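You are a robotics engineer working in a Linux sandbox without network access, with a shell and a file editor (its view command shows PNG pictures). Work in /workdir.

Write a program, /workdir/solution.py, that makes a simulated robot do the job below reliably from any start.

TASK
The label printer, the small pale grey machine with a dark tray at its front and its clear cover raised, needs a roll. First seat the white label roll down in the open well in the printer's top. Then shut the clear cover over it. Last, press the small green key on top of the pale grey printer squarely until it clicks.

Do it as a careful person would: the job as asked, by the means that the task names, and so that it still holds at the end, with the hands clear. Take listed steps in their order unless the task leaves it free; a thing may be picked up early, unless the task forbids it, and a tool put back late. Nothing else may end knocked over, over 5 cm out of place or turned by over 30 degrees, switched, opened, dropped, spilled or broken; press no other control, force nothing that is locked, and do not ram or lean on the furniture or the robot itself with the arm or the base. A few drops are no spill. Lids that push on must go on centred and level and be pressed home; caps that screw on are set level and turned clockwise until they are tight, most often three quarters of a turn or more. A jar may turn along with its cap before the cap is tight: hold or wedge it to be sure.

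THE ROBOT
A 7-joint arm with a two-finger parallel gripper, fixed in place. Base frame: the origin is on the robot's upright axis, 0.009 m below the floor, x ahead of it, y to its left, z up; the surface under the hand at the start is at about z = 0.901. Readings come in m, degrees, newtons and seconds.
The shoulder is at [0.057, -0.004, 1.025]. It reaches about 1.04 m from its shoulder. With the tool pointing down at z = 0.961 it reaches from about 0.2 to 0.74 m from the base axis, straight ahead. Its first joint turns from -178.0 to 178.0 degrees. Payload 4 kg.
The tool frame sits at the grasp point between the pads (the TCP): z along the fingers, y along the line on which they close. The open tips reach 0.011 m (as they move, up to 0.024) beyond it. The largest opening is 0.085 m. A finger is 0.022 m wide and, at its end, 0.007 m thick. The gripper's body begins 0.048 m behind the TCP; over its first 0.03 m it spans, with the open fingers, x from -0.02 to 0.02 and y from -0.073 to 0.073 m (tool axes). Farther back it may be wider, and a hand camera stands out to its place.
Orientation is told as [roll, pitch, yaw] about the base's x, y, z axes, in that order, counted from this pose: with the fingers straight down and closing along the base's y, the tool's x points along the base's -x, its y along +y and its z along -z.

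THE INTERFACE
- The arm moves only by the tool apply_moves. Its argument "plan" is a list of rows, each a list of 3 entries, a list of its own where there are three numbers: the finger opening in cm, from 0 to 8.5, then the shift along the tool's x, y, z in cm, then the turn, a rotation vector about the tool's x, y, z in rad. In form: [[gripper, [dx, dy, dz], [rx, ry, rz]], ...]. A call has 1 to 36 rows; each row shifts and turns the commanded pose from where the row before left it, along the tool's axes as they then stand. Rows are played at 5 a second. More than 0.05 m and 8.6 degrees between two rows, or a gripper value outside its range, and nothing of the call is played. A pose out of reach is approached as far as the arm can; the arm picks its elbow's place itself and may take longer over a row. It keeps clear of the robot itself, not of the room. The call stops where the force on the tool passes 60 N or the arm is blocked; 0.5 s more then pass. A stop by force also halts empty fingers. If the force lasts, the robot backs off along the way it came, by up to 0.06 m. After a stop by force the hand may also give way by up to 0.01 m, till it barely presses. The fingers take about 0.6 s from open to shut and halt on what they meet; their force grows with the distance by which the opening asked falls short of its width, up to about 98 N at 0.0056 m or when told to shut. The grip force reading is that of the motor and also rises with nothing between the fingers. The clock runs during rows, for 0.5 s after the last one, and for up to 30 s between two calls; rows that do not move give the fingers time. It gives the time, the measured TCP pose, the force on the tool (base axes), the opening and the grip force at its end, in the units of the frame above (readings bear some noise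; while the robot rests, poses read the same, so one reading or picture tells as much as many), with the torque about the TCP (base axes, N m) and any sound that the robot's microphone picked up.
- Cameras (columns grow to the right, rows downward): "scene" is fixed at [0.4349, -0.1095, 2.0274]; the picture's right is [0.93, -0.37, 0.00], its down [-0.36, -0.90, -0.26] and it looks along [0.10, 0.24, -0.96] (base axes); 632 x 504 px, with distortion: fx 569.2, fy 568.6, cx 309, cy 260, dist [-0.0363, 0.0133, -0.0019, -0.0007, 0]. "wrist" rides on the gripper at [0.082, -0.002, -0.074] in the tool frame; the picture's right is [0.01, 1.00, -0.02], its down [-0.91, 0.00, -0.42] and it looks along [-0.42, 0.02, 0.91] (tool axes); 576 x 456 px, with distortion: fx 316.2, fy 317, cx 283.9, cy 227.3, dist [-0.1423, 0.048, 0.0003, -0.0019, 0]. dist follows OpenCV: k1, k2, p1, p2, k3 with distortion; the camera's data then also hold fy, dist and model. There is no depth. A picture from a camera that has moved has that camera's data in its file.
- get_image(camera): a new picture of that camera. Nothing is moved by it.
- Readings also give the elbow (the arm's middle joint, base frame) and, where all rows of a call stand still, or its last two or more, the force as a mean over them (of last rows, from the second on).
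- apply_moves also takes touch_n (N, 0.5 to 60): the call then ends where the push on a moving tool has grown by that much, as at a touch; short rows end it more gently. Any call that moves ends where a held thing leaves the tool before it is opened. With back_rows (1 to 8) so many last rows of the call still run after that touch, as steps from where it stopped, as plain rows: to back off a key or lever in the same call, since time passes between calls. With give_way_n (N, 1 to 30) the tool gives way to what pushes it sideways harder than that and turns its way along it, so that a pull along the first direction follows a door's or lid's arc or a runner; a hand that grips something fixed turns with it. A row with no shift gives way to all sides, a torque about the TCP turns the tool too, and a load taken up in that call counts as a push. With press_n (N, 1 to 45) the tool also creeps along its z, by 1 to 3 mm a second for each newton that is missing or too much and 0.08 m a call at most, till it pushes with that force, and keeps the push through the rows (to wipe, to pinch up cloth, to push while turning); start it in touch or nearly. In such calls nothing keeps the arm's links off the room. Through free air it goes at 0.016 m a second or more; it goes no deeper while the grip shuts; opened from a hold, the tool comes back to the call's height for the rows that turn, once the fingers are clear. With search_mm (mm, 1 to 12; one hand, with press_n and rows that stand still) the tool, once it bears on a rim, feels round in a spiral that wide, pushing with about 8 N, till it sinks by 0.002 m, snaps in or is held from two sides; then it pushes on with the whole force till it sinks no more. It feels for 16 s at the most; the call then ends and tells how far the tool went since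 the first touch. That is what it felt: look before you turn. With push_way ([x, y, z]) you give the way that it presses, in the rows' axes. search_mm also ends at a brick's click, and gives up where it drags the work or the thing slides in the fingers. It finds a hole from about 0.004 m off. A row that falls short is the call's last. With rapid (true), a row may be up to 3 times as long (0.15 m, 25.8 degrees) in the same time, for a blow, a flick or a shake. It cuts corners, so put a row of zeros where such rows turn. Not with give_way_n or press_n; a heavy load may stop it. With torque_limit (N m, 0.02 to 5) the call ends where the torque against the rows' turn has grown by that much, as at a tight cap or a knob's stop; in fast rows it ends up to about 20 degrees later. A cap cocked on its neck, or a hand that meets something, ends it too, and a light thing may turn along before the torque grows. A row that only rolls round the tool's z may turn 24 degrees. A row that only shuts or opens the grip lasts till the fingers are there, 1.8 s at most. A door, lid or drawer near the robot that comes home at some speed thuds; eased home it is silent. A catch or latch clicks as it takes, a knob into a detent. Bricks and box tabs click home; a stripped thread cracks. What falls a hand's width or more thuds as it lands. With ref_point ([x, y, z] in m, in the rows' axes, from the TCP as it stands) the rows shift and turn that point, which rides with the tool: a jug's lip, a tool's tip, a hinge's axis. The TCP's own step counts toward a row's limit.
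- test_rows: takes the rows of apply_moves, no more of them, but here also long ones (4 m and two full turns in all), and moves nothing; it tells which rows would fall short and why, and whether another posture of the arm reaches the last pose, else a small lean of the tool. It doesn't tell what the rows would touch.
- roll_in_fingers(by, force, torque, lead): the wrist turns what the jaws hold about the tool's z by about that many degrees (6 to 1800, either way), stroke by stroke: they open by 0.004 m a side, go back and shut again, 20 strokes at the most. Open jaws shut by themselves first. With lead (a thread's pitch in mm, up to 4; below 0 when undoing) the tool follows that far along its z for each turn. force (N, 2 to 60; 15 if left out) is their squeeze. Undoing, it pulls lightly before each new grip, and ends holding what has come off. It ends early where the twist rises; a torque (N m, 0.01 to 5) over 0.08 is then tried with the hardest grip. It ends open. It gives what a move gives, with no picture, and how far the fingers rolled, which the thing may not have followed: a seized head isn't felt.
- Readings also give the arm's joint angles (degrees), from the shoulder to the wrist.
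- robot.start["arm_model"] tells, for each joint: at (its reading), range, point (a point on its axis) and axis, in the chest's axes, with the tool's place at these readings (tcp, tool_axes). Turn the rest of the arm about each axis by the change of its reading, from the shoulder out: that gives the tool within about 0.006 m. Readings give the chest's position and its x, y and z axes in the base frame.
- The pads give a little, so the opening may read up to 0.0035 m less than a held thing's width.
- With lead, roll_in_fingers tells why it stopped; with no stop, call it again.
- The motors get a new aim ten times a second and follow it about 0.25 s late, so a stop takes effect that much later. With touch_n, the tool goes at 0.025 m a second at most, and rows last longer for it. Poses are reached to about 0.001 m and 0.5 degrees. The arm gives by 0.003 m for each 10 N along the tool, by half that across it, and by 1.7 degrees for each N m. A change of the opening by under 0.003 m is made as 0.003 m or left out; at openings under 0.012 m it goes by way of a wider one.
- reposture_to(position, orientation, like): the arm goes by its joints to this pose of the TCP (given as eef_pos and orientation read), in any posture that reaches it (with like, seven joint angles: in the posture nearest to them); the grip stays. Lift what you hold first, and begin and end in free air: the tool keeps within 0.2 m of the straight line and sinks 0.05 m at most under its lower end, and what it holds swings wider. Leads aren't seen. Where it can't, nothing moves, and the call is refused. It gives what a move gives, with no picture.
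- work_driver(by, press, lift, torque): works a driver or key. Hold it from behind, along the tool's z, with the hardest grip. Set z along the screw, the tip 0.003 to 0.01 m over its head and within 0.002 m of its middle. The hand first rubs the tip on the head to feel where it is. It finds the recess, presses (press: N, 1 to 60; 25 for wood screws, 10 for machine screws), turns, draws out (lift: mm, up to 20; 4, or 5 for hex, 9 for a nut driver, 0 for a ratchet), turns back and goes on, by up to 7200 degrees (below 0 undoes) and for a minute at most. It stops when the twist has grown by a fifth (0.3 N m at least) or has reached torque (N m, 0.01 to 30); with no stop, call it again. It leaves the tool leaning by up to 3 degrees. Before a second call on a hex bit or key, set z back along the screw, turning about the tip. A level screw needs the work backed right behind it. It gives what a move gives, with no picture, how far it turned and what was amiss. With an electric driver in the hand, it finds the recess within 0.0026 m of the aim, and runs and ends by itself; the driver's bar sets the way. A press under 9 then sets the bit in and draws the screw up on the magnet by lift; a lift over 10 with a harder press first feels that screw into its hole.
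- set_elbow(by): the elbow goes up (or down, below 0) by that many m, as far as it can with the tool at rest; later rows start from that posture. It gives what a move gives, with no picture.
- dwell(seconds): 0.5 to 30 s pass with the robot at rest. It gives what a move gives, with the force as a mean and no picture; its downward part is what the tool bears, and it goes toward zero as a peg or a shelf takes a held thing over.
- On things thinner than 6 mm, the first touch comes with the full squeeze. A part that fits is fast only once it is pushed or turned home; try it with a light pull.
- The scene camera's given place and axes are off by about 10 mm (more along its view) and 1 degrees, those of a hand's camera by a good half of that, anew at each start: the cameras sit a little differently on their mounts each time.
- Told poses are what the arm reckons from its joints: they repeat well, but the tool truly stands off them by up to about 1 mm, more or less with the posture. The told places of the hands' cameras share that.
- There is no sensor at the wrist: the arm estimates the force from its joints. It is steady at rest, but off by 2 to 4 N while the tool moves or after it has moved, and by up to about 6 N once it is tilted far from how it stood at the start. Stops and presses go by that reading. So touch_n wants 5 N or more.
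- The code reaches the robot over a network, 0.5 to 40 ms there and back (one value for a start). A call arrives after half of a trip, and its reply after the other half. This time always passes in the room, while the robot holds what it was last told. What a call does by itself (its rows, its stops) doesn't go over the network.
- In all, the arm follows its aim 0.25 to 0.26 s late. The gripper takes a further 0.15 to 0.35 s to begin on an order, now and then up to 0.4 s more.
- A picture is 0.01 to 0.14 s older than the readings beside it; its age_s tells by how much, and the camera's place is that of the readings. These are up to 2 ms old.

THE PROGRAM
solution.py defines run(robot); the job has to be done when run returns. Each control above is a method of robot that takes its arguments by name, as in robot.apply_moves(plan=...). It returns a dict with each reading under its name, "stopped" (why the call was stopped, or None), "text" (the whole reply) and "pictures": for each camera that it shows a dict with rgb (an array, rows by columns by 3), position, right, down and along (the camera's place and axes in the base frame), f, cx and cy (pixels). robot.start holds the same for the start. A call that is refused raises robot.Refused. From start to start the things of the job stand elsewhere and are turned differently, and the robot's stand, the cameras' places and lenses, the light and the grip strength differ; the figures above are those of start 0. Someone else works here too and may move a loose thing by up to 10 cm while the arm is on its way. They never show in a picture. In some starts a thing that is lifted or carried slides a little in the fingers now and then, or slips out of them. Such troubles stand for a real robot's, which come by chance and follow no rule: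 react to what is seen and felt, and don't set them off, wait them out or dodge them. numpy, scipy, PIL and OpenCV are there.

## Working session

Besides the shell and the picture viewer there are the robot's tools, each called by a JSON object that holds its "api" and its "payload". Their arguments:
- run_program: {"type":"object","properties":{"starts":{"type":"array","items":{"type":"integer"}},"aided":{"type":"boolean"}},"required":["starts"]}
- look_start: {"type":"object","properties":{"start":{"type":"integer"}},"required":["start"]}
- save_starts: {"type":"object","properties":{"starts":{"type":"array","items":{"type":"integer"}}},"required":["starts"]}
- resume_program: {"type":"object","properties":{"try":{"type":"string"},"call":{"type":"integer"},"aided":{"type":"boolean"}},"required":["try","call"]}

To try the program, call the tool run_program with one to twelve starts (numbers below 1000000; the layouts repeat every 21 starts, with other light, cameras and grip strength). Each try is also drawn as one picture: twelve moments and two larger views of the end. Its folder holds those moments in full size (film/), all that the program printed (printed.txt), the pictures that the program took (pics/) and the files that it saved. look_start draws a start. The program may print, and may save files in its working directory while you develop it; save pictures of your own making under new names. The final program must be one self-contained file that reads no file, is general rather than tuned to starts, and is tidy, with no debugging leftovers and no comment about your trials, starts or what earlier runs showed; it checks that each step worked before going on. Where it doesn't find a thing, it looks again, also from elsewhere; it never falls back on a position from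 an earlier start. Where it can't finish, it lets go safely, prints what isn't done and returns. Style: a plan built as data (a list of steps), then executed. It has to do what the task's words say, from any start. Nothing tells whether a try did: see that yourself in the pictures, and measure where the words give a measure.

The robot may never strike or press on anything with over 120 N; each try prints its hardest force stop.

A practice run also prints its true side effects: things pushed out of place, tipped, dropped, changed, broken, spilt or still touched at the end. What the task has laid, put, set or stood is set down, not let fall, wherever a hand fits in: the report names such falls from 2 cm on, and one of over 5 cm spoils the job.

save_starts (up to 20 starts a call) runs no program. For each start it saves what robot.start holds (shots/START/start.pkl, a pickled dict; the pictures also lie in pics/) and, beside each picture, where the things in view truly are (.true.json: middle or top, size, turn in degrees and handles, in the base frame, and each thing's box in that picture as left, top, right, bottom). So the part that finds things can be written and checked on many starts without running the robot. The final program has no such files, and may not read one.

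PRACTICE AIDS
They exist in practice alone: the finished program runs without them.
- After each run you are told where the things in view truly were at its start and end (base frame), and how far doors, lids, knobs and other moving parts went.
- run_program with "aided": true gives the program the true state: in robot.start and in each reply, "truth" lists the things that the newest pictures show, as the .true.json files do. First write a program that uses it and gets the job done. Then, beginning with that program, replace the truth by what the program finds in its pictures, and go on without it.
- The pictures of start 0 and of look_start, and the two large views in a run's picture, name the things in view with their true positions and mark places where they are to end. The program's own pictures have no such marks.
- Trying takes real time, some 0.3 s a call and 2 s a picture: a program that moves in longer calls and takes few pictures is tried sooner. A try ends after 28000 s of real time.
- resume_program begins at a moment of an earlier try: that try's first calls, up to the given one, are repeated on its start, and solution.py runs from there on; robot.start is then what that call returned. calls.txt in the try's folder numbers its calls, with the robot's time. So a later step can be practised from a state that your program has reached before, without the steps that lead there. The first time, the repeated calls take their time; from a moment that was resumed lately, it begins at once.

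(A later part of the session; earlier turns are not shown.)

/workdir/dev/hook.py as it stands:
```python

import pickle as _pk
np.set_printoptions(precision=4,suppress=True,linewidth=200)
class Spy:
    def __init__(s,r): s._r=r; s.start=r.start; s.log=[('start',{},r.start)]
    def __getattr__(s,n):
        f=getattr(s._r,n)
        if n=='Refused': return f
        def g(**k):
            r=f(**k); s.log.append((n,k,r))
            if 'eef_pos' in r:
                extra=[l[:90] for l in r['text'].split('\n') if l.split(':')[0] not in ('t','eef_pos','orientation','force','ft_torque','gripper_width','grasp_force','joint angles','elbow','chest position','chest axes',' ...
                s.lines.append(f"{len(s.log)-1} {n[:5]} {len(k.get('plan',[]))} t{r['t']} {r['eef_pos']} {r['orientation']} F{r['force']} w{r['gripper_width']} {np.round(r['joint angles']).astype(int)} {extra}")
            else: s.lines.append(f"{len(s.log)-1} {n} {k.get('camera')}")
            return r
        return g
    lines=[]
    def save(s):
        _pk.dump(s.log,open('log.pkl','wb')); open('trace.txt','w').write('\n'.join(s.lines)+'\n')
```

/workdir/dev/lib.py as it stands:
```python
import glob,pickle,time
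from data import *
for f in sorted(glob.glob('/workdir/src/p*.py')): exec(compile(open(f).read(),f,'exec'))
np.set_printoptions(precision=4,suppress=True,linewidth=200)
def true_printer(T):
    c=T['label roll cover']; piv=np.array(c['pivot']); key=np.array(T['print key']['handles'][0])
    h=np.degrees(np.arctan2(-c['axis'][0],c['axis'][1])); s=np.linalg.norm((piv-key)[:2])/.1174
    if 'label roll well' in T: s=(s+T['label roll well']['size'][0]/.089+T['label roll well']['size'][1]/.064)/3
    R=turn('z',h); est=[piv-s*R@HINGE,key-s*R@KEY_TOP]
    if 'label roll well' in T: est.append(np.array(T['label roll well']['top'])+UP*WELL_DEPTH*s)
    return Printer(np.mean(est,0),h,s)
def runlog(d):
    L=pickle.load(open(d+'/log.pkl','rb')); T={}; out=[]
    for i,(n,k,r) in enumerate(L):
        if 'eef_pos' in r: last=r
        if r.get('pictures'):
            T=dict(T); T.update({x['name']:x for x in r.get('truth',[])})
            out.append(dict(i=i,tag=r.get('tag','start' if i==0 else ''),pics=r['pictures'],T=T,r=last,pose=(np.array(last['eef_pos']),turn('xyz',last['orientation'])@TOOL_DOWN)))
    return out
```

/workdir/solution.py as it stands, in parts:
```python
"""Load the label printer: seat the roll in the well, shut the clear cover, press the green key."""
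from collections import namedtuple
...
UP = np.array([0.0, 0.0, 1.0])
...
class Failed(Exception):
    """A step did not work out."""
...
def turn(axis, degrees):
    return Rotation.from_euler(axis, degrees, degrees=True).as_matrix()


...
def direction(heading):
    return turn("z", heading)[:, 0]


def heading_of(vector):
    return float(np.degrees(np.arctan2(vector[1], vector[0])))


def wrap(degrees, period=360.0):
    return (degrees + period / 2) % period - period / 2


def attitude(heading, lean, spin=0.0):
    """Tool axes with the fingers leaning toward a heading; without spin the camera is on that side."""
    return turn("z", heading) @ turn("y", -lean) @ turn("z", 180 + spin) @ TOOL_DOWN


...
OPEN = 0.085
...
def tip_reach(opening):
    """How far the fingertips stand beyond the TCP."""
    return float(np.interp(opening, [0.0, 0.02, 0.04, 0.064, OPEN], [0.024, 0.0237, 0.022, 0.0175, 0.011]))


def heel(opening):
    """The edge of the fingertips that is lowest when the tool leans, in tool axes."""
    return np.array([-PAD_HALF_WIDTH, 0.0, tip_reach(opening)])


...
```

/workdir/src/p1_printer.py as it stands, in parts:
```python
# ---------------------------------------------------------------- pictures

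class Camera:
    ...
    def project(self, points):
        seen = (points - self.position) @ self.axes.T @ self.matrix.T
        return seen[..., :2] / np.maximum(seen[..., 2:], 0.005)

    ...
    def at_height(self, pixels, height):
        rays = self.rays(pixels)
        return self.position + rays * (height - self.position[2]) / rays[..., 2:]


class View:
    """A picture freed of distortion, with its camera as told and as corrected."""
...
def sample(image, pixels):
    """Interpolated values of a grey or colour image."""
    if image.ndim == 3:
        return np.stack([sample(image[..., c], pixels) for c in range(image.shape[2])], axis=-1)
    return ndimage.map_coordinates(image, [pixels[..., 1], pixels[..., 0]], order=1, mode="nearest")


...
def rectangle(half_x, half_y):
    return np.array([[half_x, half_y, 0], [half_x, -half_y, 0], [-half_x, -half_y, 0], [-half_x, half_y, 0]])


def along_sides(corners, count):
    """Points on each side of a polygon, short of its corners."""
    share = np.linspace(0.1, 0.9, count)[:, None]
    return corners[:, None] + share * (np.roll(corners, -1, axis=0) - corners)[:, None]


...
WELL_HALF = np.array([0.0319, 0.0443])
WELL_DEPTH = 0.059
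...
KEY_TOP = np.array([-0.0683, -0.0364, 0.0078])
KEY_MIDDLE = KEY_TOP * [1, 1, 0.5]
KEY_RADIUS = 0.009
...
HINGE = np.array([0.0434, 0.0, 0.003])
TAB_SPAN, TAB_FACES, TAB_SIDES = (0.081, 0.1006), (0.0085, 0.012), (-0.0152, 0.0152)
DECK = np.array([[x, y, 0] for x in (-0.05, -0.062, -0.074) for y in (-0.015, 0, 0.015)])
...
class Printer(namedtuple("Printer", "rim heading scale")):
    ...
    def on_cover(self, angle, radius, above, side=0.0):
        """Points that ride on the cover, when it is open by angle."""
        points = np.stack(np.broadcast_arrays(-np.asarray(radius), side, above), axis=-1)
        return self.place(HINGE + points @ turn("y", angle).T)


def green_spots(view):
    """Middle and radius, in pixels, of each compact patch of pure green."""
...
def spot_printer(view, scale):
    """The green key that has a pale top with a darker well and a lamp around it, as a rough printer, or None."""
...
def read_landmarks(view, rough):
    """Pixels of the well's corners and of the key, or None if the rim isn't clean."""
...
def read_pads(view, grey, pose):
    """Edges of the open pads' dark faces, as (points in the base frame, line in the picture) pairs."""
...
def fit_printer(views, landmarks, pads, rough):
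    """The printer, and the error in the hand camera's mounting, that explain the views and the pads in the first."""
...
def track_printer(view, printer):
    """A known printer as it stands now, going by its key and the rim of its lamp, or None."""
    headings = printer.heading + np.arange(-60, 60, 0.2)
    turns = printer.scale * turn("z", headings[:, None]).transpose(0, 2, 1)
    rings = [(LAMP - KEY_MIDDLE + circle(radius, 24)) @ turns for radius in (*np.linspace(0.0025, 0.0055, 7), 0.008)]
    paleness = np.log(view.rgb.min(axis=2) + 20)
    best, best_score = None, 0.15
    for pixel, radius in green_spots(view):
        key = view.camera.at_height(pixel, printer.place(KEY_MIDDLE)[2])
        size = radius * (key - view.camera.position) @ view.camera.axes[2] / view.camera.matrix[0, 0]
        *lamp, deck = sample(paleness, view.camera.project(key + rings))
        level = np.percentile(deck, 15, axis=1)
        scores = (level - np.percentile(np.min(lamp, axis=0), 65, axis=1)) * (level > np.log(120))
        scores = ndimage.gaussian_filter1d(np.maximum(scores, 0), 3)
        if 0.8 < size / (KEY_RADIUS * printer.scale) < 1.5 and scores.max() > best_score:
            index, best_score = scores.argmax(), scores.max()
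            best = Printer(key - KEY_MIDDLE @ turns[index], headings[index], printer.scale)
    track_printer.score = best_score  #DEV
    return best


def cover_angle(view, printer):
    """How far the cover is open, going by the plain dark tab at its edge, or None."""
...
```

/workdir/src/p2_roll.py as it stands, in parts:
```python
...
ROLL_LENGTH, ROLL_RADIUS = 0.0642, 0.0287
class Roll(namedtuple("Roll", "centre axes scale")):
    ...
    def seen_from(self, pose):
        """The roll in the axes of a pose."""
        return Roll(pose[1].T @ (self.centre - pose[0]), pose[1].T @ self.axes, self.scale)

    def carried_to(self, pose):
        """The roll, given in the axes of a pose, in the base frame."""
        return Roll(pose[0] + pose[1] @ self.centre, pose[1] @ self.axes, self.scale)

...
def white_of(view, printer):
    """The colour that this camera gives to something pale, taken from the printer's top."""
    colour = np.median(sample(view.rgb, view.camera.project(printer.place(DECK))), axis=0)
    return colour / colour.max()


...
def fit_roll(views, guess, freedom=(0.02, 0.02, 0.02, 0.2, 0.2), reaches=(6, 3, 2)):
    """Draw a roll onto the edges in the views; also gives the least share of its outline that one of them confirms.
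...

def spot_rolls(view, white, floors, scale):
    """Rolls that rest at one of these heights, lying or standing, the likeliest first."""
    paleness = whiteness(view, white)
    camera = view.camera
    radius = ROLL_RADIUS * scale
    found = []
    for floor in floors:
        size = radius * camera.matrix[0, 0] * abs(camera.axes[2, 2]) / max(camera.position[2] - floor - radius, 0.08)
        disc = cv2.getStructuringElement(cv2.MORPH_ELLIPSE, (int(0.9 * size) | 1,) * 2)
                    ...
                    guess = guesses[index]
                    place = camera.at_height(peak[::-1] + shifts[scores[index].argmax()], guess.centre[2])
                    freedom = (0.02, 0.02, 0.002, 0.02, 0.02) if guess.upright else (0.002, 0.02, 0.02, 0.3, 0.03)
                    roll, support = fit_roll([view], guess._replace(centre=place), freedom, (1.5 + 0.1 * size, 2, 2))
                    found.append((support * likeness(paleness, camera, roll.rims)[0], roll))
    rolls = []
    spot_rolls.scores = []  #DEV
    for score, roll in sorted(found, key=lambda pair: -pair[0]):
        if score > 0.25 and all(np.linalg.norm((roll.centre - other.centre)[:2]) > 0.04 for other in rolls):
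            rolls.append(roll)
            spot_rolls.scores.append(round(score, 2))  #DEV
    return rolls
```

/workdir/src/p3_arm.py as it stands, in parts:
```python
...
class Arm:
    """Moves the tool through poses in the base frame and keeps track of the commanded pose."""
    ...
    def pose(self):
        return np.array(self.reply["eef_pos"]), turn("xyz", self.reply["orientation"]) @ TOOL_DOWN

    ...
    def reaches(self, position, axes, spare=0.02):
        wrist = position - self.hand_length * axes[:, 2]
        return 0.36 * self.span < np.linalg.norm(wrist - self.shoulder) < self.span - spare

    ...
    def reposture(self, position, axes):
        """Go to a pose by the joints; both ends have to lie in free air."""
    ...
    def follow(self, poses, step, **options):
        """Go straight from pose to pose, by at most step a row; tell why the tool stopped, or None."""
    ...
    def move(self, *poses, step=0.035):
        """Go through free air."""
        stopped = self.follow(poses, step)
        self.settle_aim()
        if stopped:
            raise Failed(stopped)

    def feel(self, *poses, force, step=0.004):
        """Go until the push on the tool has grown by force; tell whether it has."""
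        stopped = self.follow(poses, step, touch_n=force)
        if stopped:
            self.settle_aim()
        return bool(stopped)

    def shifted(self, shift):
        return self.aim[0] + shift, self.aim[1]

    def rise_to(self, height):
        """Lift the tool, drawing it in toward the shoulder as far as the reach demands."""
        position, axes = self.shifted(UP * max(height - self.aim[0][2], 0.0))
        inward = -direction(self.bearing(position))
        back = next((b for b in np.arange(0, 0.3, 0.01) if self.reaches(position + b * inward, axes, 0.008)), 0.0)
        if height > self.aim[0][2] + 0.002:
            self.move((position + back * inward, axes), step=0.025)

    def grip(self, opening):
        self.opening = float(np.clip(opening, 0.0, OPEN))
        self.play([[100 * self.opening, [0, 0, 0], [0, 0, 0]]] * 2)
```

```bash
cd /workdir && python3 - <<'E'
p=open('src/p1_printer.py').read()
old=p[p.index('    best, best_score = None, 0.15'):p.index('    track_printer.score')]
new='''    former_key = printer.place(KEY_MIDDLE)
    best, best_score = None, 0.13
    for pixel, radius in green_spots(view):
        key = view.camera.at_height(pixel, former_key[2])
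        size = radius * (key - view.camera.position) @ view.camera.axes[2] / view.camera.matrix[0, 0]
        if not 0.8 < size / (KEY_RADIUS * printer.scale) < 1.5:
            continue
        if np.linalg.norm(key - former_key) < 0.005:
            return printer._replace(rim=printer.rim + key - former_key)
        *lamp, deck = sample(paleness, view.camera.project(key + rings))
        level = np.percentile(deck, 15, axis=1)
        scores = (level - np.percentile(np.min(lamp, axis=0), 65, axis=1)) * (level > np.log(120))
        scores = ndimage.gaussian_filter1d(np.maximum(scores, 0), 3)
        if scores.max() > best_score:
            index, best_score = scores.argmax(), scores.max()
            best = Printer(key - KEY_MIDDLE @ turns[index], headings[index], printer.scale)
'''
p=p.replace(old,new).replace('"""A known printer as it stands now, going by its key and the rim of its lamp, or None."""','"""A known printer as it stands now, going by its key and, if that has moved, also by its lamp; or None."""')
open('src/p1_printer.py','w').write(p)
p=open('src/p2_roll.py').read()
p=p.replace('def spot_rolls(view, white, floors, scale):','def spot_rolls(view, white, floors, scale, least_score):').replace('score > 0.25 and','score > least_score and')
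p+='''
def lies_in_well(view, printer):
    """Whether a bright roll lies across the well, sunk so far that the shaded walls show around it."""
    def brightness(points):
        return sample(view.grey, view.camera.project(printer.place(points)))

    deck = np.median(brightness(DECK))
    walls = along_sides(rectangle(*(WELL_HALF - 0.003)), 10)[[0, 1, 3]]
    crest = along_sides(rectangle(0.011, 0.026), 8) + UP * (2 * ROLL_RADIUS - WELL_DEPTH - 0.003)
    lit = max(np.percentile(brightness(crest + [x, y, 0]), 5)
              for x in (-0.003, 0.003) for y in np.linspace(-0.012, 0.012, 7))
    lies_in_well.values = lit / deck, np.percentile(brightness(walls), 85) / deck  #DEV
    return lit > 0.85 * deck and np.percentile(brightness(walls), 85) < 0.92 * deck


'''
open('src/p2_roll.py','w').write(p)
p=open('src/p3_arm.py').read()
p=p.replace('''    def shifted(self, shift):''','''    def press_home(self, travel, step):
        """Push straight down, harder and harder, until something has clicked and bears; tell whether it clicked."""
        start, clicks, rest = self.aim, self.clicks, self.reply["force"][2]
        for _ in range(40):
            stopped = self.follow([self.shifted(-UP * step)], step)
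            push = self.reply["force"][2] - rest
            if stopped or push > (7 if self.clicks > clicks else 50) or start[0][2] - self.pose[0][2] > travel:
                break
        print("press", push, start[0] - self.pose[0], self.clicks - clicks)  #DEV
        self.move(start, step=0.015)
        return self.clicks > clicks

    def shifted(self, shift):''')
open('src/p3_arm.py','w').write(p.rstrip()+'\n\n\n')
E
cat > src/p4_job.py <<'E'
# ---------------------------------------------------------------- the job

GRASP_LEAN, WELL_LEAN, CATCH_LEAN = 12, 30, 38
GRIP_DEPTH = 0.017
SURVEY = [(0.31, 0, 35, 0), (0.25, 25, 30, -70), (0.23, 0, 35, 0), (0.25, -25, 30, 70)]


class RollLost(Failed):
    """The roll is neither in the hand nor where it was seen."""


def raised(pose, height):
    return pose[0] + UP * height, pose[1]


class Job:
    """What is known of the workplace, and the actions that the plan is made of."""

    def __init__(self, robot):
        self.robot = robot
        self.arm = Arm(robot)
        position, axes = self.arm.pose
        camera = View(robot.start["pictures"]["wrist"]).told
        self.eye = axes.T @ (camera.position - position)
        self.gaze = axes.T @ (camera.axes[2] - 0.1 * camera.axes[1])
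        self.turning_height = max(position[2], self.arm.shoulder[2] + 0.175)
        self.mount_error = np.zeros(6)
        self.overview = View(robot.start["pictures"]["scene"])
        self.overview_printer = None
        self.printer = self.white = None
        self.roll = self.roll_view = None
        self.held = self.held_width = self.pick_pose = None

    # ---- looking

    def look(self):
        return View(self.robot.get_image(camera="wrist")["pictures"]["wrist"], self.mount_error)

    def look_from_above(self):
        return View(self.robot.get_image(camera="scene")["pictures"]["scene"])

    def look_at(self, target, distance, heading, lean, spin=0.0):
        """Bring the hand's camera to a distance from the target, leaning more if the reach demands it, and look."""
        for more in range(0, 30, 2):
            axes = attitude(heading, lean + more, spin)
            position = target - axes @ (self.eye + distance * self.gaze)
            if self.arm.reaches(position, axes):
                break
        self.arm.move((position, axes))
        return self.look()

    def swing_to(self, bearing, radius):
        """Turn the raised arm to a bearing, the camera facing outward."""
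        self.arm.rise_to(self.turning_height)
        position = self.arm.shoulder + radius * direction(bearing)
        self.arm.reposture(np.r_[position[:2], self.turning_height], attitude(bearing, 30))

    def look_at_printer(self):
        """Look at the printer's top and note where it stands now."""
        for distance, lean in ((0.24, 35), (0.32, 42)):
            view = self.look_at(self.printer.place([0, 0, 0.015]), distance, self.printer.heading, lean)
            tracked = track_printer(view, self.printer)
            if tracked:
                self.printer = tracked
                return view
        raise Failed("the printer is out of sight")

    # ---- finding

    def sight_printer(self):
        """A rough place of the printer, from the scene camera or else from the hand as it swings over the desk."""
        self.overview_printer = spot_printer(self.overview, 1.0)
        rough, bearing = self.overview_printer, self.arm.bearing(self.arm.pose[0])
        for swing in (0, 35, -35, 70, -70):
            if rough:
                break
            self.swing_to(bearing + swing, 0.45)
            self.overview = self.look_from_above()
            self.overview_printer = spot_printer(self.overview, 1.0)
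            rough = self.overview_printer or spot_printer(self.look(), 1.0)
        if not rough:
            raise Failed("no printer is in sight")
        return rough

    def find_printer(self):
        """Measure the printer from several sides, which also calibrates the hand's camera."""
        printer = self.sight_printer()
        self.swing_to(self.arm.bearing(printer.rim), np.linalg.norm((printer.rim - self.arm.shoulder)[:2]) - 0.22)
        views, landmarks, poses = [], [], []
        for stand in [None] + SURVEY:
            if stand:
                distance, aside, lean, spin = stand
                view = self.look_at(printer.place([-0.02, 0, 0]), distance, printer.heading + aside, lean, spin)
            else:
                view = self.look()
            rough = spot_printer(view, printer.scale)
            pixels = read_landmarks(view, rough) if rough else None
            if pixels is not None:
                views.append(view)
                landmarks.append(pixels)
                poses.append(self.arm.pose)
                printer = fit_printer(views, landmarks, [], rough)[0]
            elif not views and not rough:
                self.overview = self.look_from_above()
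                raise Failed("the printer is not where it seemed to be")
        if len(views) < 3:
            raise Failed("the well was not seen clearly enough")
        pads = read_pads(views[0], np.mean([view.grey for view in views], axis=0), poses[0])
        printer, mount_error, misfit = fit_printer(views, landmarks, pads, printer)
        note("printer", self, printer, len(views), len(pads), round(misfit, 1))  #DEV
        if misfit > 6:
            raise Failed("the views of the printer do not agree")
        self.printer, self.mount_error = printer, mount_error
        self.white = white_of(views[-1], printer)

    def places_in(self, overview):
        """Where a picture of the scene camera shows something like the roll."""
        printer, seen = self.printer, self.overview_printer or self.printer
        key = printer.place(KEY_MIDDLE)
        offset = key - overview.camera.at_height(overview.camera.project(seen.place(KEY_MIDDLE)), key[2])
        rolls = spot_rolls(overview, white_of(self.overview, seen), [printer.table], printer.scale, 0.25)
        return [roll.centre + offset for roll in rolls[:2]]

    def places_to_search(self):
        """Places where the roll may be, the likeliest first."""
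        if self.roll:
            yield self.roll.centre
        else:
            yield from self.places_in(self.overview)[:1]
        for swing in (50, -50):
            self.swing_to(self.arm.bearing(self.printer.rim) + swing, 0.4)
            yield from self.places_in(self.look_from_above())
        for ahead in (-0.42, -0.17):
            for aside in (0.0, 0.28, -0.28):
                yield self.printer.place([ahead, aside, 0])

    def find_roll(self):
        for place in self.places_to_search():
            target = np.r_[place[:2], self.printer.table + 0.03]
            if not 0.17 < np.linalg.norm((target - self.arm.shoulder)[:2]) < 0.75:
                continue
            view = self.look_at(target, 0.3, self.arm.bearing(target), 15)
            rolls = spot_rolls(view, self.white, [self.printer.table], self.printer.scale, 0.55)
            if rolls:
                self.roll, self.roll_view = rolls[0], view
                note("roll", self, self.roll, spot_rolls.scores)  #DEV
                return
        raise Failed("no roll is in sight")

    # ---- handling

    @property
    def travel_height(self):
        return self.printer.rim[2] + 0.085

    def grasp_pose(self, roll):
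        """The fingers on the roll's ends, so near its top that they hardly need to enter the well."""
        bearing = self.arm.bearing(roll.centre)
        axes = attitude(bearing + wrap(heading_of(roll.axes[:, 2]) + 90 - bearing, 180), GRASP_LEAN)
        in_hand = heel(roll.length) + attitude(0, WELL_LEAN).T @ [0.006, 0, GRIP_DEPTH - roll.radius]
        return roll.centre - axes @ in_hand, axes

    def confirm_roll(self, views):
        roll, support = fit_roll(views, self.roll, (0.004, 0.02, 0.02, 0.2, 0.05), (8, 4, 2))
        note("roll", self, roll, round(support, 2))  #DEV
        if support < 0.55 or np.linalg.norm(roll.centre - self.roll.centre) > 0.008:
            raise RollLost("the roll is no longer where it was seen")
        self.roll = roll

    def pick_up_roll(self):
        arm = self.arm
        arm.move(raised(self.grasp_pose(self.roll), 0.09))
        near = self.look()
        self.confirm_roll([self.roll_view, near])
        self.pick_pose = self.grasp_pose(self.roll)
        arm.grip(self.roll.length + 0.012)
        if arm.feel(raised(self.pick_pose, 0.06), self.pick_pose, force=8, step=0.01):
            raise RollLost("the hand met something on its way down")
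        self.confirm_roll([near, self.look()])
        arm.grip(self.roll.length - 0.007)
        if abs(arm.width - self.roll.length) > 0.004:
            raise RollLost("the fingers did not close on the roll's ends")
        self.held, self.held_width = self.roll.seen_from(arm.pose), arm.width
        self.held = self.held._replace(centre=self.held.centre * [1, 0, 1], axes=turn("x", 90))
        self.carry(raised(arm.aim, self.travel_height - arm.aim[0][2]))
        self.measure_hold(self.look())

    def check_hold(self):
        self.roll = self.held.carried_to(self.arm.pose)
        if self.arm.width < self.held_width - 0.0035:
            self.held = None
            raise RollLost("the roll has slipped out of the fingers")

    def carry(self, *poses):
        try:
            self.arm.move(*poses, step=0.025)
        finally:
            self.check_hold()

    def measure_hold(self, view):
        """See how the roll sits between the fingers; tell how far it has slid."""
        self.check_hold()
        fits = [fit_roll([view], self.roll._replace(centre=self.roll.centre - UP * sunk),
                         (0.004, 0.004, 0.001, 0.01, 0.01), (8, 4, 2)) for sunk in (0.0, 0.006, 0.012)]
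        roll, support = max(fits, key=lambda fit: fit[1] - 10 * np.linalg.norm(fit[0].centre - self.roll.centre))
        note("held", self, roll, round(support, 2), (roll.centre - self.roll.centre).round(4))  #DEV
        if support < 0.55:
            return 0.0
        self.held = self.held._replace(centre=roll.seen_from(self.arm.pose).centre * [1, 0, 1])
        return np.linalg.norm(roll.centre - self.roll.centre)

    def over_well(self, gap, before=0.0):
        """The pose that holds the roll a gap above the well's rim."""
        axes = attitude(self.printer.heading, WELL_LEAN)
        centre = self.printer.rim + UP * (self.held.radius + gap) - self.printer.back * before
        return centre - axes @ self.held.centre, axes

    def seat_roll(self):
        arm = self.arm
        self.carry(self.over_well(0.035, before=0.15))
        view = self.look()
        self.measure_hold(view)
        tracked = track_printer(view, self.printer)
        if not tracked:
            raise Failed("the printer is out of sight")
        note("printer", self, tracked, cover_angle(view, tracked))  #DEV
        if np.linalg.norm(tracked.rim - self.printer.rim) > 0.0025:
            self.printer = tracked
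        self.carry(self.over_well(0.03, before=0.02), self.over_well(0.014))
        for _ in range(3):
            if self.measure_hold(self.look()) < 0.002:
                break
            self.carry(self.over_well(0.014))
        arm.feel(self.over_well(0.006), self.over_well(-WELL_DEPTH * self.printer.scale - 0.004), force=8)
        self.check_hold()
        if self.roll.centre[2] > self.printer.rim[2] - 0.004:
            raise Failed("the roll caught on the rim")
        note("release", self, self.roll)  #DEV
        arm.move(arm.shifted(UP * 0.001))
        arm.grip(arm.width + 0.005)
        self.held = None
        arm.move(arm.shifted(UP * 0.015), arm.shifted(UP * 0.05 - self.printer.back * 0.02))
        arm.grip(OPEN)
        if not lies_in_well(self.look_at_printer(), self.printer):
            raise RollLost("the roll is not down in the well")
        note("printer", self, self.printer, np.round(lies_in_well.values, 2))  #DEV

    def behind_tab(self, angle, radius, lean):
        """The pose with the edge of the shut fingertips on the tab's outer face, were the cover open by angle."""
        axes = attitude(self.printer.heading, lean)
        return self.printer.on_cover(angle, radius, TAB_FACES[1]) - axes @ heel(0.0), axes

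    def shut_cover(self):
        """Reach over the raised cover, draw it down by its tab and press it into its catch."""
        arm = self.arm
        for lean in range(WELL_LEAN, 56, 2):
            over = [self.behind_tab(angle, radius, lean)
                    for angle, radius in ((60, 0.135), (95, 0.118), (108, 0.112), (112, 0.088))]
            if all(arm.reaches(*pose) for pose in over):
                break
        arc = np.linspace([108, 0.088, lean], [8, 0.095, CATCH_LEAN], 21)
        arm.grip(0.0)
        arm.move(*over[:-1])
        if arm.feel(over[-1], force=8):
            raise Failed("the fingers met something behind the cover")
        arm.feel(*[self.behind_tab(*stage) for stage in arc], force=20, step=0.01)
        if np.linalg.norm(arm.pose[0] - self.behind_tab(*arc[-1])[0]) > 0.01:
            raise Failed("the cover did not swing down")
        latched = arm.press_home(travel=0.02, step=0.003)
        arm.move(arm.shifted(UP * 0.04))
        arm.grip(OPEN)
        angle = cover_angle(self.look_at_printer(), self.printer)
        note("printer", self, self.printer, angle)  #DEV
        if not latched or angle is None or angle > 6:
            raise Failed("the cover's catch did not take")

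    def press_key(self):
        """Press the key's middle from straight above, the fingers as upright as the reach allows."""
        arm = self.arm
        for lean in range(0, 30):
            axes = attitude(self.printer.heading, lean, 90)
            on_key = self.printer.place(KEY_TOP) - axes[:, 2] * tip_reach(0.0), axes
            if arm.reaches(*raised(on_key, 0.015), spare=0.008):
                break
        before = on_key[0] + UP * 0.045 - self.printer.back * 0.02, axes
        arm.grip(0.0)
        arm.move(before, raised(on_key, 0.012))
        arm.move(raised(on_key, 0.004))
        clicked = arm.press_home(travel=0.011, step=0.002)
        arm.move(raised(on_key, 0.012), before)
        if not clicked:
            raise Failed("the key did not click")

    def withdraw(self):
        self.arm.grip(OPEN)
        self.look_at_printer()

    # ---- after a mishap

    def back_off(self):
        """Take the hand up into free air, open unless it holds the roll."""
        arm = self.arm
        if self.printer:
            if not self.held and arm.opening > 0:
                arm.grip(max(arm.opening, arm.width + 0.005))
            arm.rise_to(self.travel_height)
        if not self.held:
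            arm.grip(OPEN)

    def give_up(self):
        """Put a held roll back where it was taken from and leave the hand in free air."""
        if self.held:
            self.carry(raised(self.pick_pose, self.travel_height - self.pick_pose[0][2]))
            self.arm.feel(raised(self.pick_pose, -0.003), force=8, step=0.01)
            self.held = None
        self.back_off()


# ---------------------------------------------------------------- the plan

Step = namedtuple("Step", "name action tries")

FIND_ROLL = Step("find the roll", Job.find_roll, 8)
PLAN = [
    Step("find the printer", Job.find_printer, 3),
    FIND_ROLL,
    Step("pick up the roll", Job.pick_up_roll, 8),
    Step("seat the roll in the well", Job.seat_roll, 6),
    Step("shut the cover", Job.shut_cover, 3),
    Step("press the green key", Job.press_key, 3),
    Step("take the hand away", Job.withdraw, 2),
]


def attempt(name, action, job):
    """Carry out an action; give what went wrong, or None."""
    try:
        action(job)
    except (Failed, job.robot.Refused) as trouble:
        print(f"Could not {name}: {trouble}")
        return trouble
    return None


def run(robot):
    job = Job(robot)
    tries = [0] * len(PLAN)
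    index = 0
    while index < len(PLAN) and tries[index] < PLAN[index].tries:
        tries[index] += 1
        trouble = attempt(PLAN[index].name, PLAN[index].action, job)
        if trouble is None:
            index += 1
            continue
        attempt("back off", Job.back_off, job)
        if isinstance(trouble, RollLost):
            index = PLAN.index(FIND_ROLL)
    if index < len(PLAN):
        attempt("let go", Job.give_up, job)
        print("Not done: " + "; ".join(step.name for step in PLAN[index:]))
    else:
        print("Done: the roll is seated, the cover is shut and the key has clicked.")
E
cat > dev/hook2.py <<'E'

def true_printer(T):
    c=T['label roll cover']; piv=np.array(c['pivot']); key=np.array(T['print key']['handles'][0])
    h=np.degrees(np.arctan2(-c['axis'][0],c['axis'][1])); s=np.linalg.norm((piv-key)[:2])/.1174
    if 'label roll well' in T: s=(s+T['label roll well']['size'][0]/.089+T['label roll well']['size'][1]/.064)/3
    R=turn('z',h); est=[piv-s*R@HINGE,key-s*R@KEY_TOP]
    if 'label roll well' in T: est.append(np.array(T['label roll well']['top'])+UP*WELL_DEPTH*s)
    return Printer(np.mean(est,0),h,s)
_print=print
def print(*a):
    Spy.lines.append('## '+' '.join(map(str,a)))
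    if str(a[0]).startswith(('Could','Not done','Done')): _print(*a)
def note(tag,job,x=None,*more):
    T={}
    for n,k,r in job.robot.log: T.update({t['name']:t for t in r.get('truth',[]) or []})
    e=''
    try:
        if isinstance(x,Printer):
            e=tuple(x); P=true_printer(T); e=np.round(np.r_[turn('z',-P.heading)@(x.rim-P.rim)*1e3,x.heading-P.heading,100*(x.scale-P.scale)],1)
        elif isinstance(x,Roll):
            e=x.centre; e=np.round((x.centre-T['label roll']['centre'])*1e3,1)
            if tag=='release': e=x.centre[2]-job.printer.rim[2]+.031*x.scale
        else: e=x
    except KeyError: pass
    print(tag,e,*more)
_run=run
def run(robot):
    robot=Spy(robot)
    try: _run(robot)
    finally: robot.save()
E
cat > dev/build.sh <<'E'
#!/bin/bash
cd /workdir
if [ "$1" = final ]; then cat src/p*.py | grep -v '#DEV$' > solution.py
else cat src/p*.py dev/hook.py dev/hook2.py $2 > solution.py; fi
python3 -m py_compile solution.py && wc -l solution.py
E
chmod +x dev/build.sh; dev/build.sh dev; python3 - <<'E'
import sys; sys.path.insert(0,'dev')
from lib import *
for d in sorted(glob.glob('runs/00[67]*')):
    f,m=pickle.load(open(d+'/cal.pkl','rb')); f=Printer(*f); o=[]
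    for e in runlog(d):
        if e['tag'] in('p2','seated'):
            v=View(e['pics']['wrist'],m); o+=[lies_in_well(v,track_printer(v,f)),np.round(lies_in_well.values,2)]
    print(*o)
E
```

```text
1034 solution.py
False [0.45 0.81] True [0.99 0.65]
False [0.44 0.78] True [0.98 0.65]
False [0.44 0.8 ] True [0.98 0.66]
False [0.45 0.84] False [0.45 0.83]
False [0.45 0.8 ] True [0.98 0.65]
False [0.46 0.81] True [1.   0.68]
False [0.43 0.8 ] True [1.   0.64]
False [0.46 0.81] True [0.98 0.65]
False [0.42 0.78] True [0.99 0.62]
False [0.45 0.8 ] True [1.02 0.64]
False [0.46 0.84] True [0.99 0.67]
False [0.44 0.79] True [0.98 0.64]
```

{"api": "run_program", "payload": {"starts": [6,19,9,25], "aided": true}}

```text
start 6: the program ran to its end; ended at 102 s after 72 calls; force stops 0; side effects: none; picture: runs/008_start6/film.png
truly, at the start (base frame, m): label roll middle [0.402, -0.097, 0.813], turned -177.0 degrees; label roll well top [0.798, -0.11, 0.827], turned -94.0 degrees; label roll cover middle [0.845, -0.114, 0.921], turned to 89.8 degrees (shut 0.0, open 100.0); print key middle [0.734, -0.139, 0.884], slid to -0.0 (shut 0.0, open 0.003); guest shampoo bottle middle [0.517, -0.148, 0.827], turned -90.0 degrees; guest tray middle [0.54, -0.301, 0.798], turned -93.0 degrees; guest shower gel bottle middle [0.501, -0.086, 0.827], turned -79.0 degrees; guest shampoo bottle middle [0.564, -0.149, 0.827], turned -98.0 degrees; guest shower gel bottle middle [0.568, -0.105, 0.827], turned -93.0 degrees
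truly, at the end (base frame, m): label roll middle [0.798, -0.111, 0.853], turned -94.0 degrees; label roll well top [0.801, -0.111, 0.827], turned -94.0 degrees; label roll cover middle [0.801, -0.111, 0.891], turned to -0.0 degrees (shut 0.0, open 100.0); print key middle [0.738, -0.139, 0.884], slid to -0.0 (shut 0.0, open 0.003); label printer middle [0.756, -0.108, 0.834], turned -94.0 degrees; label printer plug middle [0.944, -0.139, 0.946], turned -94.0 degrees; dental kit box middle [0.632, -0.108, 0.797], turned -96.0 degrees; guest shower gel bottle middle [0.568, -0.105, 0.827], turned -93.0 degrees; card write key middle [0.772, 0.035, 0.824], slid to -0.0 (shut 0.0, open 0.003); guest shampoo bottle middle [0.564, -0.149, 0.827], turned -98.0 degrees; label printer cord middle [0.886, -0.115, 0.822]; wrapped lavender soap middle [0.582, -0.045, 0.796], turned -93.0 degrees; flat number dial middle [0.847, 0.033, 0.829], turned to 60.0 degrees (shut 0.0, open 180.0); guest shampoo bottle middle [0.517, -0.148, 0.827], turned -90.0 degrees; door key card middle [0.658, 0.056, 0.789], turned -93.0 degrees; guest shower gel bottle middle [0.501, -0.086, 0.827], turned -79.0 degrees
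truly, parts that move: label roll cover turns from 0 (shut) to 100 (open) degrees: 89.8 at the start, -0 to 89.8 on the way, -0 at the end; print key slides from 0 (shut) to 3 (open) mm: -0 at the start, -0 to 2.8 on the way, -0 at the end; card write key slides from 0 (shut) to 3 (open) mm: -0 at the start, -0 to -0 on the way, -0 at the end; flat number dial turns from 0 (shut) to 180 (open) degrees: 60 at the start, 60 to 60 on the way, 60 at the end; uv box lid turns from 0 (shut) to 92 (open) degrees: -0 at the start, -0 to -0 on the way, -0 at the end
Done: the roll is seated, the cover is shut and the key has clicked.

start 19: the program ran to its end; ended at 96 s after 69 calls; force stops 0; side effects: none; picture: runs/008_start19/film.png
truly, at the start (base frame, m): label roll middle [0.372, 0.01, 0.849], turned 115.0 degrees; label roll well top [0.78, 0.013, 0.864], turned -88.0 degrees; label roll cover middle [0.828, 0.015, 0.961], turned to 88.0 degrees (shut 0.0, open 100.0); print key middle [0.718, -0.023, 0.923], slid to -0.0 (shut 0.0, open 0.003); guest shampoo bottle middle [0.448, -0.061, 0.863], turned -54.0 degrees; guest tray middle [0.55, -0.205, 0.834], turned -88.0 degrees; guest shampoo bottle middle [0.544, -0.051, 0.863], turned -92.0 degrees; guest shower gel bottle middle [0.475, -0.003, 0.863], turned -108.0 degrees; remote's power button middle [0.531, -0.419, 0.842], slid to -0.0 (shut 0.0, open 0.001); guest shower gel bottle middle [0.543, -0.005, 0.863], turned -87.0 degrees; remote's mode button middle [0.548, -0.412, 0.842], slid to -0.0 (shut 0.0, open 0.001); air conditioner remote middle [0.538, -0.416, 0.832], turned -68.0 degrees; remote's fan button middle [0.544, -0.451, 0.842], slid to -0.0 (shut 0.0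, open 0.001); flat one key fob middle [0.594, -0.405, 0.827], turned to 0.0 degrees (shut -100.0, open 100.0); remote's timer button middle [0.55, -0.467, 0.842], slid to -0.0 (shut 0.0, open 0.001); flat two key fob middle [0.634, -0.404, 0.827], turned to 0.0 degrees (shut -100.0, open 100.0)
truly, at the end (base frame, m): label roll middle [0.777, 0.013, 0.89], turned 92.0 degrees; label roll cover middle [0.781, 0.013, 0.93], turned to -0.0 degrees (shut 0.0, open 100.0); print key middle [0.718, -0.023, 0.923], slid to -0.0 (shut 0.0, open 0.003); label printer middle [0.734, 0.012, 0.871], turned -88.0 degrees; label printer plug middle [0.934, -0.001, 0.986], turned -88.0 degrees; dental kit box middle [0.61, -0.002, 0.833], turned -90.0 degrees; label printer cord middle [0.87, 0.018, 0.859]; card write key middle [0.739, 0.16, 0.861], slid to -0.0 (shut 0.0, open 0.003); guest shower gel bottle middle [0.543, -0.005, 0.863], turned -87.0 degrees; flat number dial middle [0.815, 0.166, 0.865], turned to 60.0 degrees (shut 0.0, open 180.0); guest shampoo bottle middle [0.544, -0.051, 0.863], turned -92.0 degrees; wrapped lavender soap middle [0.552, 0.057, 0.831], turned -87.0 degrees; key card coder plug middle [0.927, 0.21, 0.986], turned -88.0 degrees; uv box lid middle [0.817, -0.235, 0.902], turned to -0.0 degrees (shut 0.0, open 92.0); door key card middle [0.615, 0.168, 0.824], turned -84.0 degrees; key card coder middle [0.78, 0.214, 0.84], turned -88.0 degrees
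truly, parts that move: label roll cover turns from 0 (shut) to 100 (open) degrees: 88 at the start, -0 to 88 on the way, -0 at the end; print key slides from 0 (shut) to 3 (open) mm: -0 at the start, -0 to 2.9 on the way, -0 at the end; remote's power button slides from 0 (shut) to 1 (open) mm: -0 at the start, -0 to -0 on the way, -0 at the end; remote's mode button slides from 0 (shut) to 1 (open) mm: -0 at the start, -0 to -0 on the way, -0 at the end; remote's fan button slides from 0 (shut) to 1 (open) mm: -0 at the start, -0 to -0 on the way, -0 at the end; flat one key fob turns from -100 (shut) to 100 (open) degrees: 0 at the start, 0 to 0 on the way, 0 at the end; remote's timer button slides from 0 (shut) to 1 (open) mm: -0 at the start, -0 to -0 on the way, -0 at the end; flat two key fob turns from -100 (shut) to 100 (open) degrees: 0 at the start, 0 to 0 on the way, 0 at the end
Done: the roll is seated, the cover is shut and the key has clicked.

start 9: the program ran to its end; ended at 90 s after 62 calls; force stops 0; side effects: none; picture: runs/008_start9/film.png
truly, at the start (base frame, m): label roll middle [0.007, -0.334, 0.951], turned -7.0 degrees; label roll well top [0.043, -0.764, 0.967], turned -173.0 degrees; label roll cover middle [0.05, -0.826, 1.073], turned to 100.0 degrees (shut 0.0, open 100.0); print key middle [-0.002, -0.699, 1.032], slid to -0.0 (shut 0.0, open 0.003); guest shower gel bottle middle [0.015, -0.406, 0.965], turned -132.0 degrees; wrapped lavender soap middle [0.089, -0.439, 0.93], turned -156.0 degrees; door key card middle [0.18, -0.428, 0.922], turned -176.0 degrees; guest shower gel bottle middle [0.001, -0.503, 0.965], turned -172.0 degrees; guest shampoo bottle middle [-0.071, -0.429, 0.965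], turned -162.0 degrees; wrapped lavender soap middle [0.071, -0.507, 0.93], turned -172.0 degrees; door key card middle [0.174, -0.503, 0.922], turned -170.0 degrees; guest shampoo bottle middle [-0.05, -0.508, 0.965], turned -177.0 degrees; door key card middle [0.204, -0.563, 0.922], turned -171.0 degrees; rechargeable cell middle [0.362, -0.461, 0.949], turned -173.0 degrees; dental kit box middle [0.01, -0.577, 0.933], turned 5.0 degrees; rechargeable cell middle [0.404, -0.456, 0.949], turned -173.0 degrees
truly, at the end (base frame, m): label roll middle [0.044, -0.761, 0.995], turned 7.0 degrees; label roll cover middle [0.043, -0.765, 1.04], turned to -0.0 degrees (shut 0.0, open 100.0); print key middle [-0.002, -0.699, 1.032], slid to -0.0 (shut 0.0, open 0.003); label printer middle [0.037, -0.713, 0.975], turned -173.0 degrees; dental kit box middle [0.01, -0.577, 0.933], turned 5.0 degrees; label printer plug middle [0.042, -0.936, 1.103], turned -173.0 degrees; card write key middle [0.203, -0.705, 0.963], slid to -0.0 (shut 0.0, open 0.003); guest shower gel bottle middle [0.001, -0.503, 0.965], turned -172.0 degrees; label printer cord middle [0.056, -0.863, 0.961]; guest shampoo bottle middle [-0.05, -0.508, 0.965], turned -177.0 degrees; flat number dial middle [0.216, -0.789, 0.968], turned to 60.0 degrees (shut 0.0, open 180.0); wrapped lavender soap middle [0.071, -0.507, 0.93], turned -172.0 degrees; door key card middle [0.204, -0.563, 0.922], turned -171.0 degrees; key card coder middle [0.266, -0.746, 0.94], turned -173.0 degrees; door key card middle [0.174, -0.503, 0.922], turned -170.0 degrees; key card coder plug middle [0.275, -0.909, 1.103], turned -173.0 degrees
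truly, parts that move: label roll cover turns from 0 (shut) to 100 (open) degrees: 100 at the start, -0 to 100 on the way, -0 at the end; print key slides from 0 (shut) to 3 (open) mm: -0 at the start, -0 to 3.2 on the way, -0 at the end; card write key slides from 0 (shut) to 3 (open) mm: -0 at the start, -0 to -0 on the way, -0 at the end; flat number dial turns from 0 (shut) to 180 (open) degrees: 60 at the start, 60 to 60 on the way, 60 at the end; uv box lid turns from 0 (shut) to 92 (open) degrees: -0 at the start, -0 to -0 on the way, -0 at the end
Done: the roll is seated, the cover is shut and the key has clicked.

start 25: the program ran to its end; ended at 96 s after 70 calls; force stops 0; side effects: none; picture: runs/008_start25/film.png
truly, at the start (base frame, m): label roll middle [0.333, -0.047, 0.93], turned -162.0 degrees; label roll well top [0.762, -0.081, 0.946], turned -97.0 degrees; label roll cover middle [0.823, -0.088, 1.051], turned to 100.0 degrees (shut 0.0, open 100.0); print key middle [0.689, -0.109, 1.011], slid to -0.0 (shut 0.0, open 0.003); guest shampoo bottle middle [0.43, -0.114, 0.947], turned -82.0 degrees; guest shower gel bottle middle [0.449, -0.055, 0.947], turned -98.0 degrees; guest shampoo bottle middle [0.495, -0.111, 0.947], turned -101.0 degrees; guest shower gel bottle middle [0.502, -0.062, 0.947], turned -95.0 degrees; guest tray middle [0.486, -0.288, 0.913], turned -49.0 degrees; wrapped lavender soap middle [0.451, 0.049, 0.91], turned -108.0 degrees; wrapped lavender soap middle [0.522, 0.005, 0.91], turned -95.0 degrees; dental kit box middle [0.575, -0.069, 0.913], turned -99.0 degrees; door key card middle [0.471, 0.127, 0.903], turned -99.0 degrees; door key card middle [0.535, 0.124, 0.903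], turned -96.0 degrees
truly, at the end (base frame, m): label roll middle [0.758, -0.081, 0.975], turned -97.0 degrees; label roll cover middle [0.762, -0.081, 1.019], turned to -0.0 degrees (shut 0.0, open 100.0); print key middle [0.689, -0.109, 1.011], slid to -0.0 (shut 0.0, open 0.003); label printer middle [0.711, -0.075, 0.955], turned -97.0 degrees; dental kit box middle [0.575, -0.069, 0.913], turned -99.0 degrees; label printer plug middle [0.926, -0.121, 1.081], turned -97.0 degrees; card write key middle [0.741, 0.086, 0.943], slid to -0.0 (shut 0.0, open 0.003); guest shower gel bottle middle [0.502, -0.062, 0.947], turned -95.0 degrees; guest shampoo bottle middle [0.495, -0.111, 0.947], turned -101.0 degrees; label printer cord middle [0.86, -0.091, 0.941]; flat number dial middle [0.825, 0.079, 0.948], turned to 60.0 degrees (shut 0.0, open 180.0); wrapped lavender soap middle [0.522, 0.005, 0.91], turned -95.0 degrees; door key card middle [0.612, 0.098, 0.903], turned -93.0 degrees; key card coder middle [0.795, 0.137, 0.92], turned -97.0 degrees; key card coder plug middle [0.953, 0.108, 1.081], turned -97.0 degrees; door key card middle [0.535, 0.124, 0.903], turned -96.0 degrees
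truly, parts that move: label roll cover turns from 0 (shut) to 100 (open) degrees: 100 at the start, -0 to 100 on the way, -0 at the end; print key slides from 0 (shut) to 3 (open) mm: -0 at the start, -0 to 3.2 on the way, -0 at the end; card write key slides from 0 (shut) to 3 (open) mm: -0 at the start, -0 to -0 on the way, -0 at the end; flat number dial turns from 0 (shut) to 180 (open) degrees: 60 at the start, 60 to 60 on the way, 60 at the end; uv box lid turns from 0 (shut) to 92 (open) degrees: -0 at the start, -0 to -0 on the way, -0 at the end
Done: the roll is seated, the cover is shut and the key has clicked.
```

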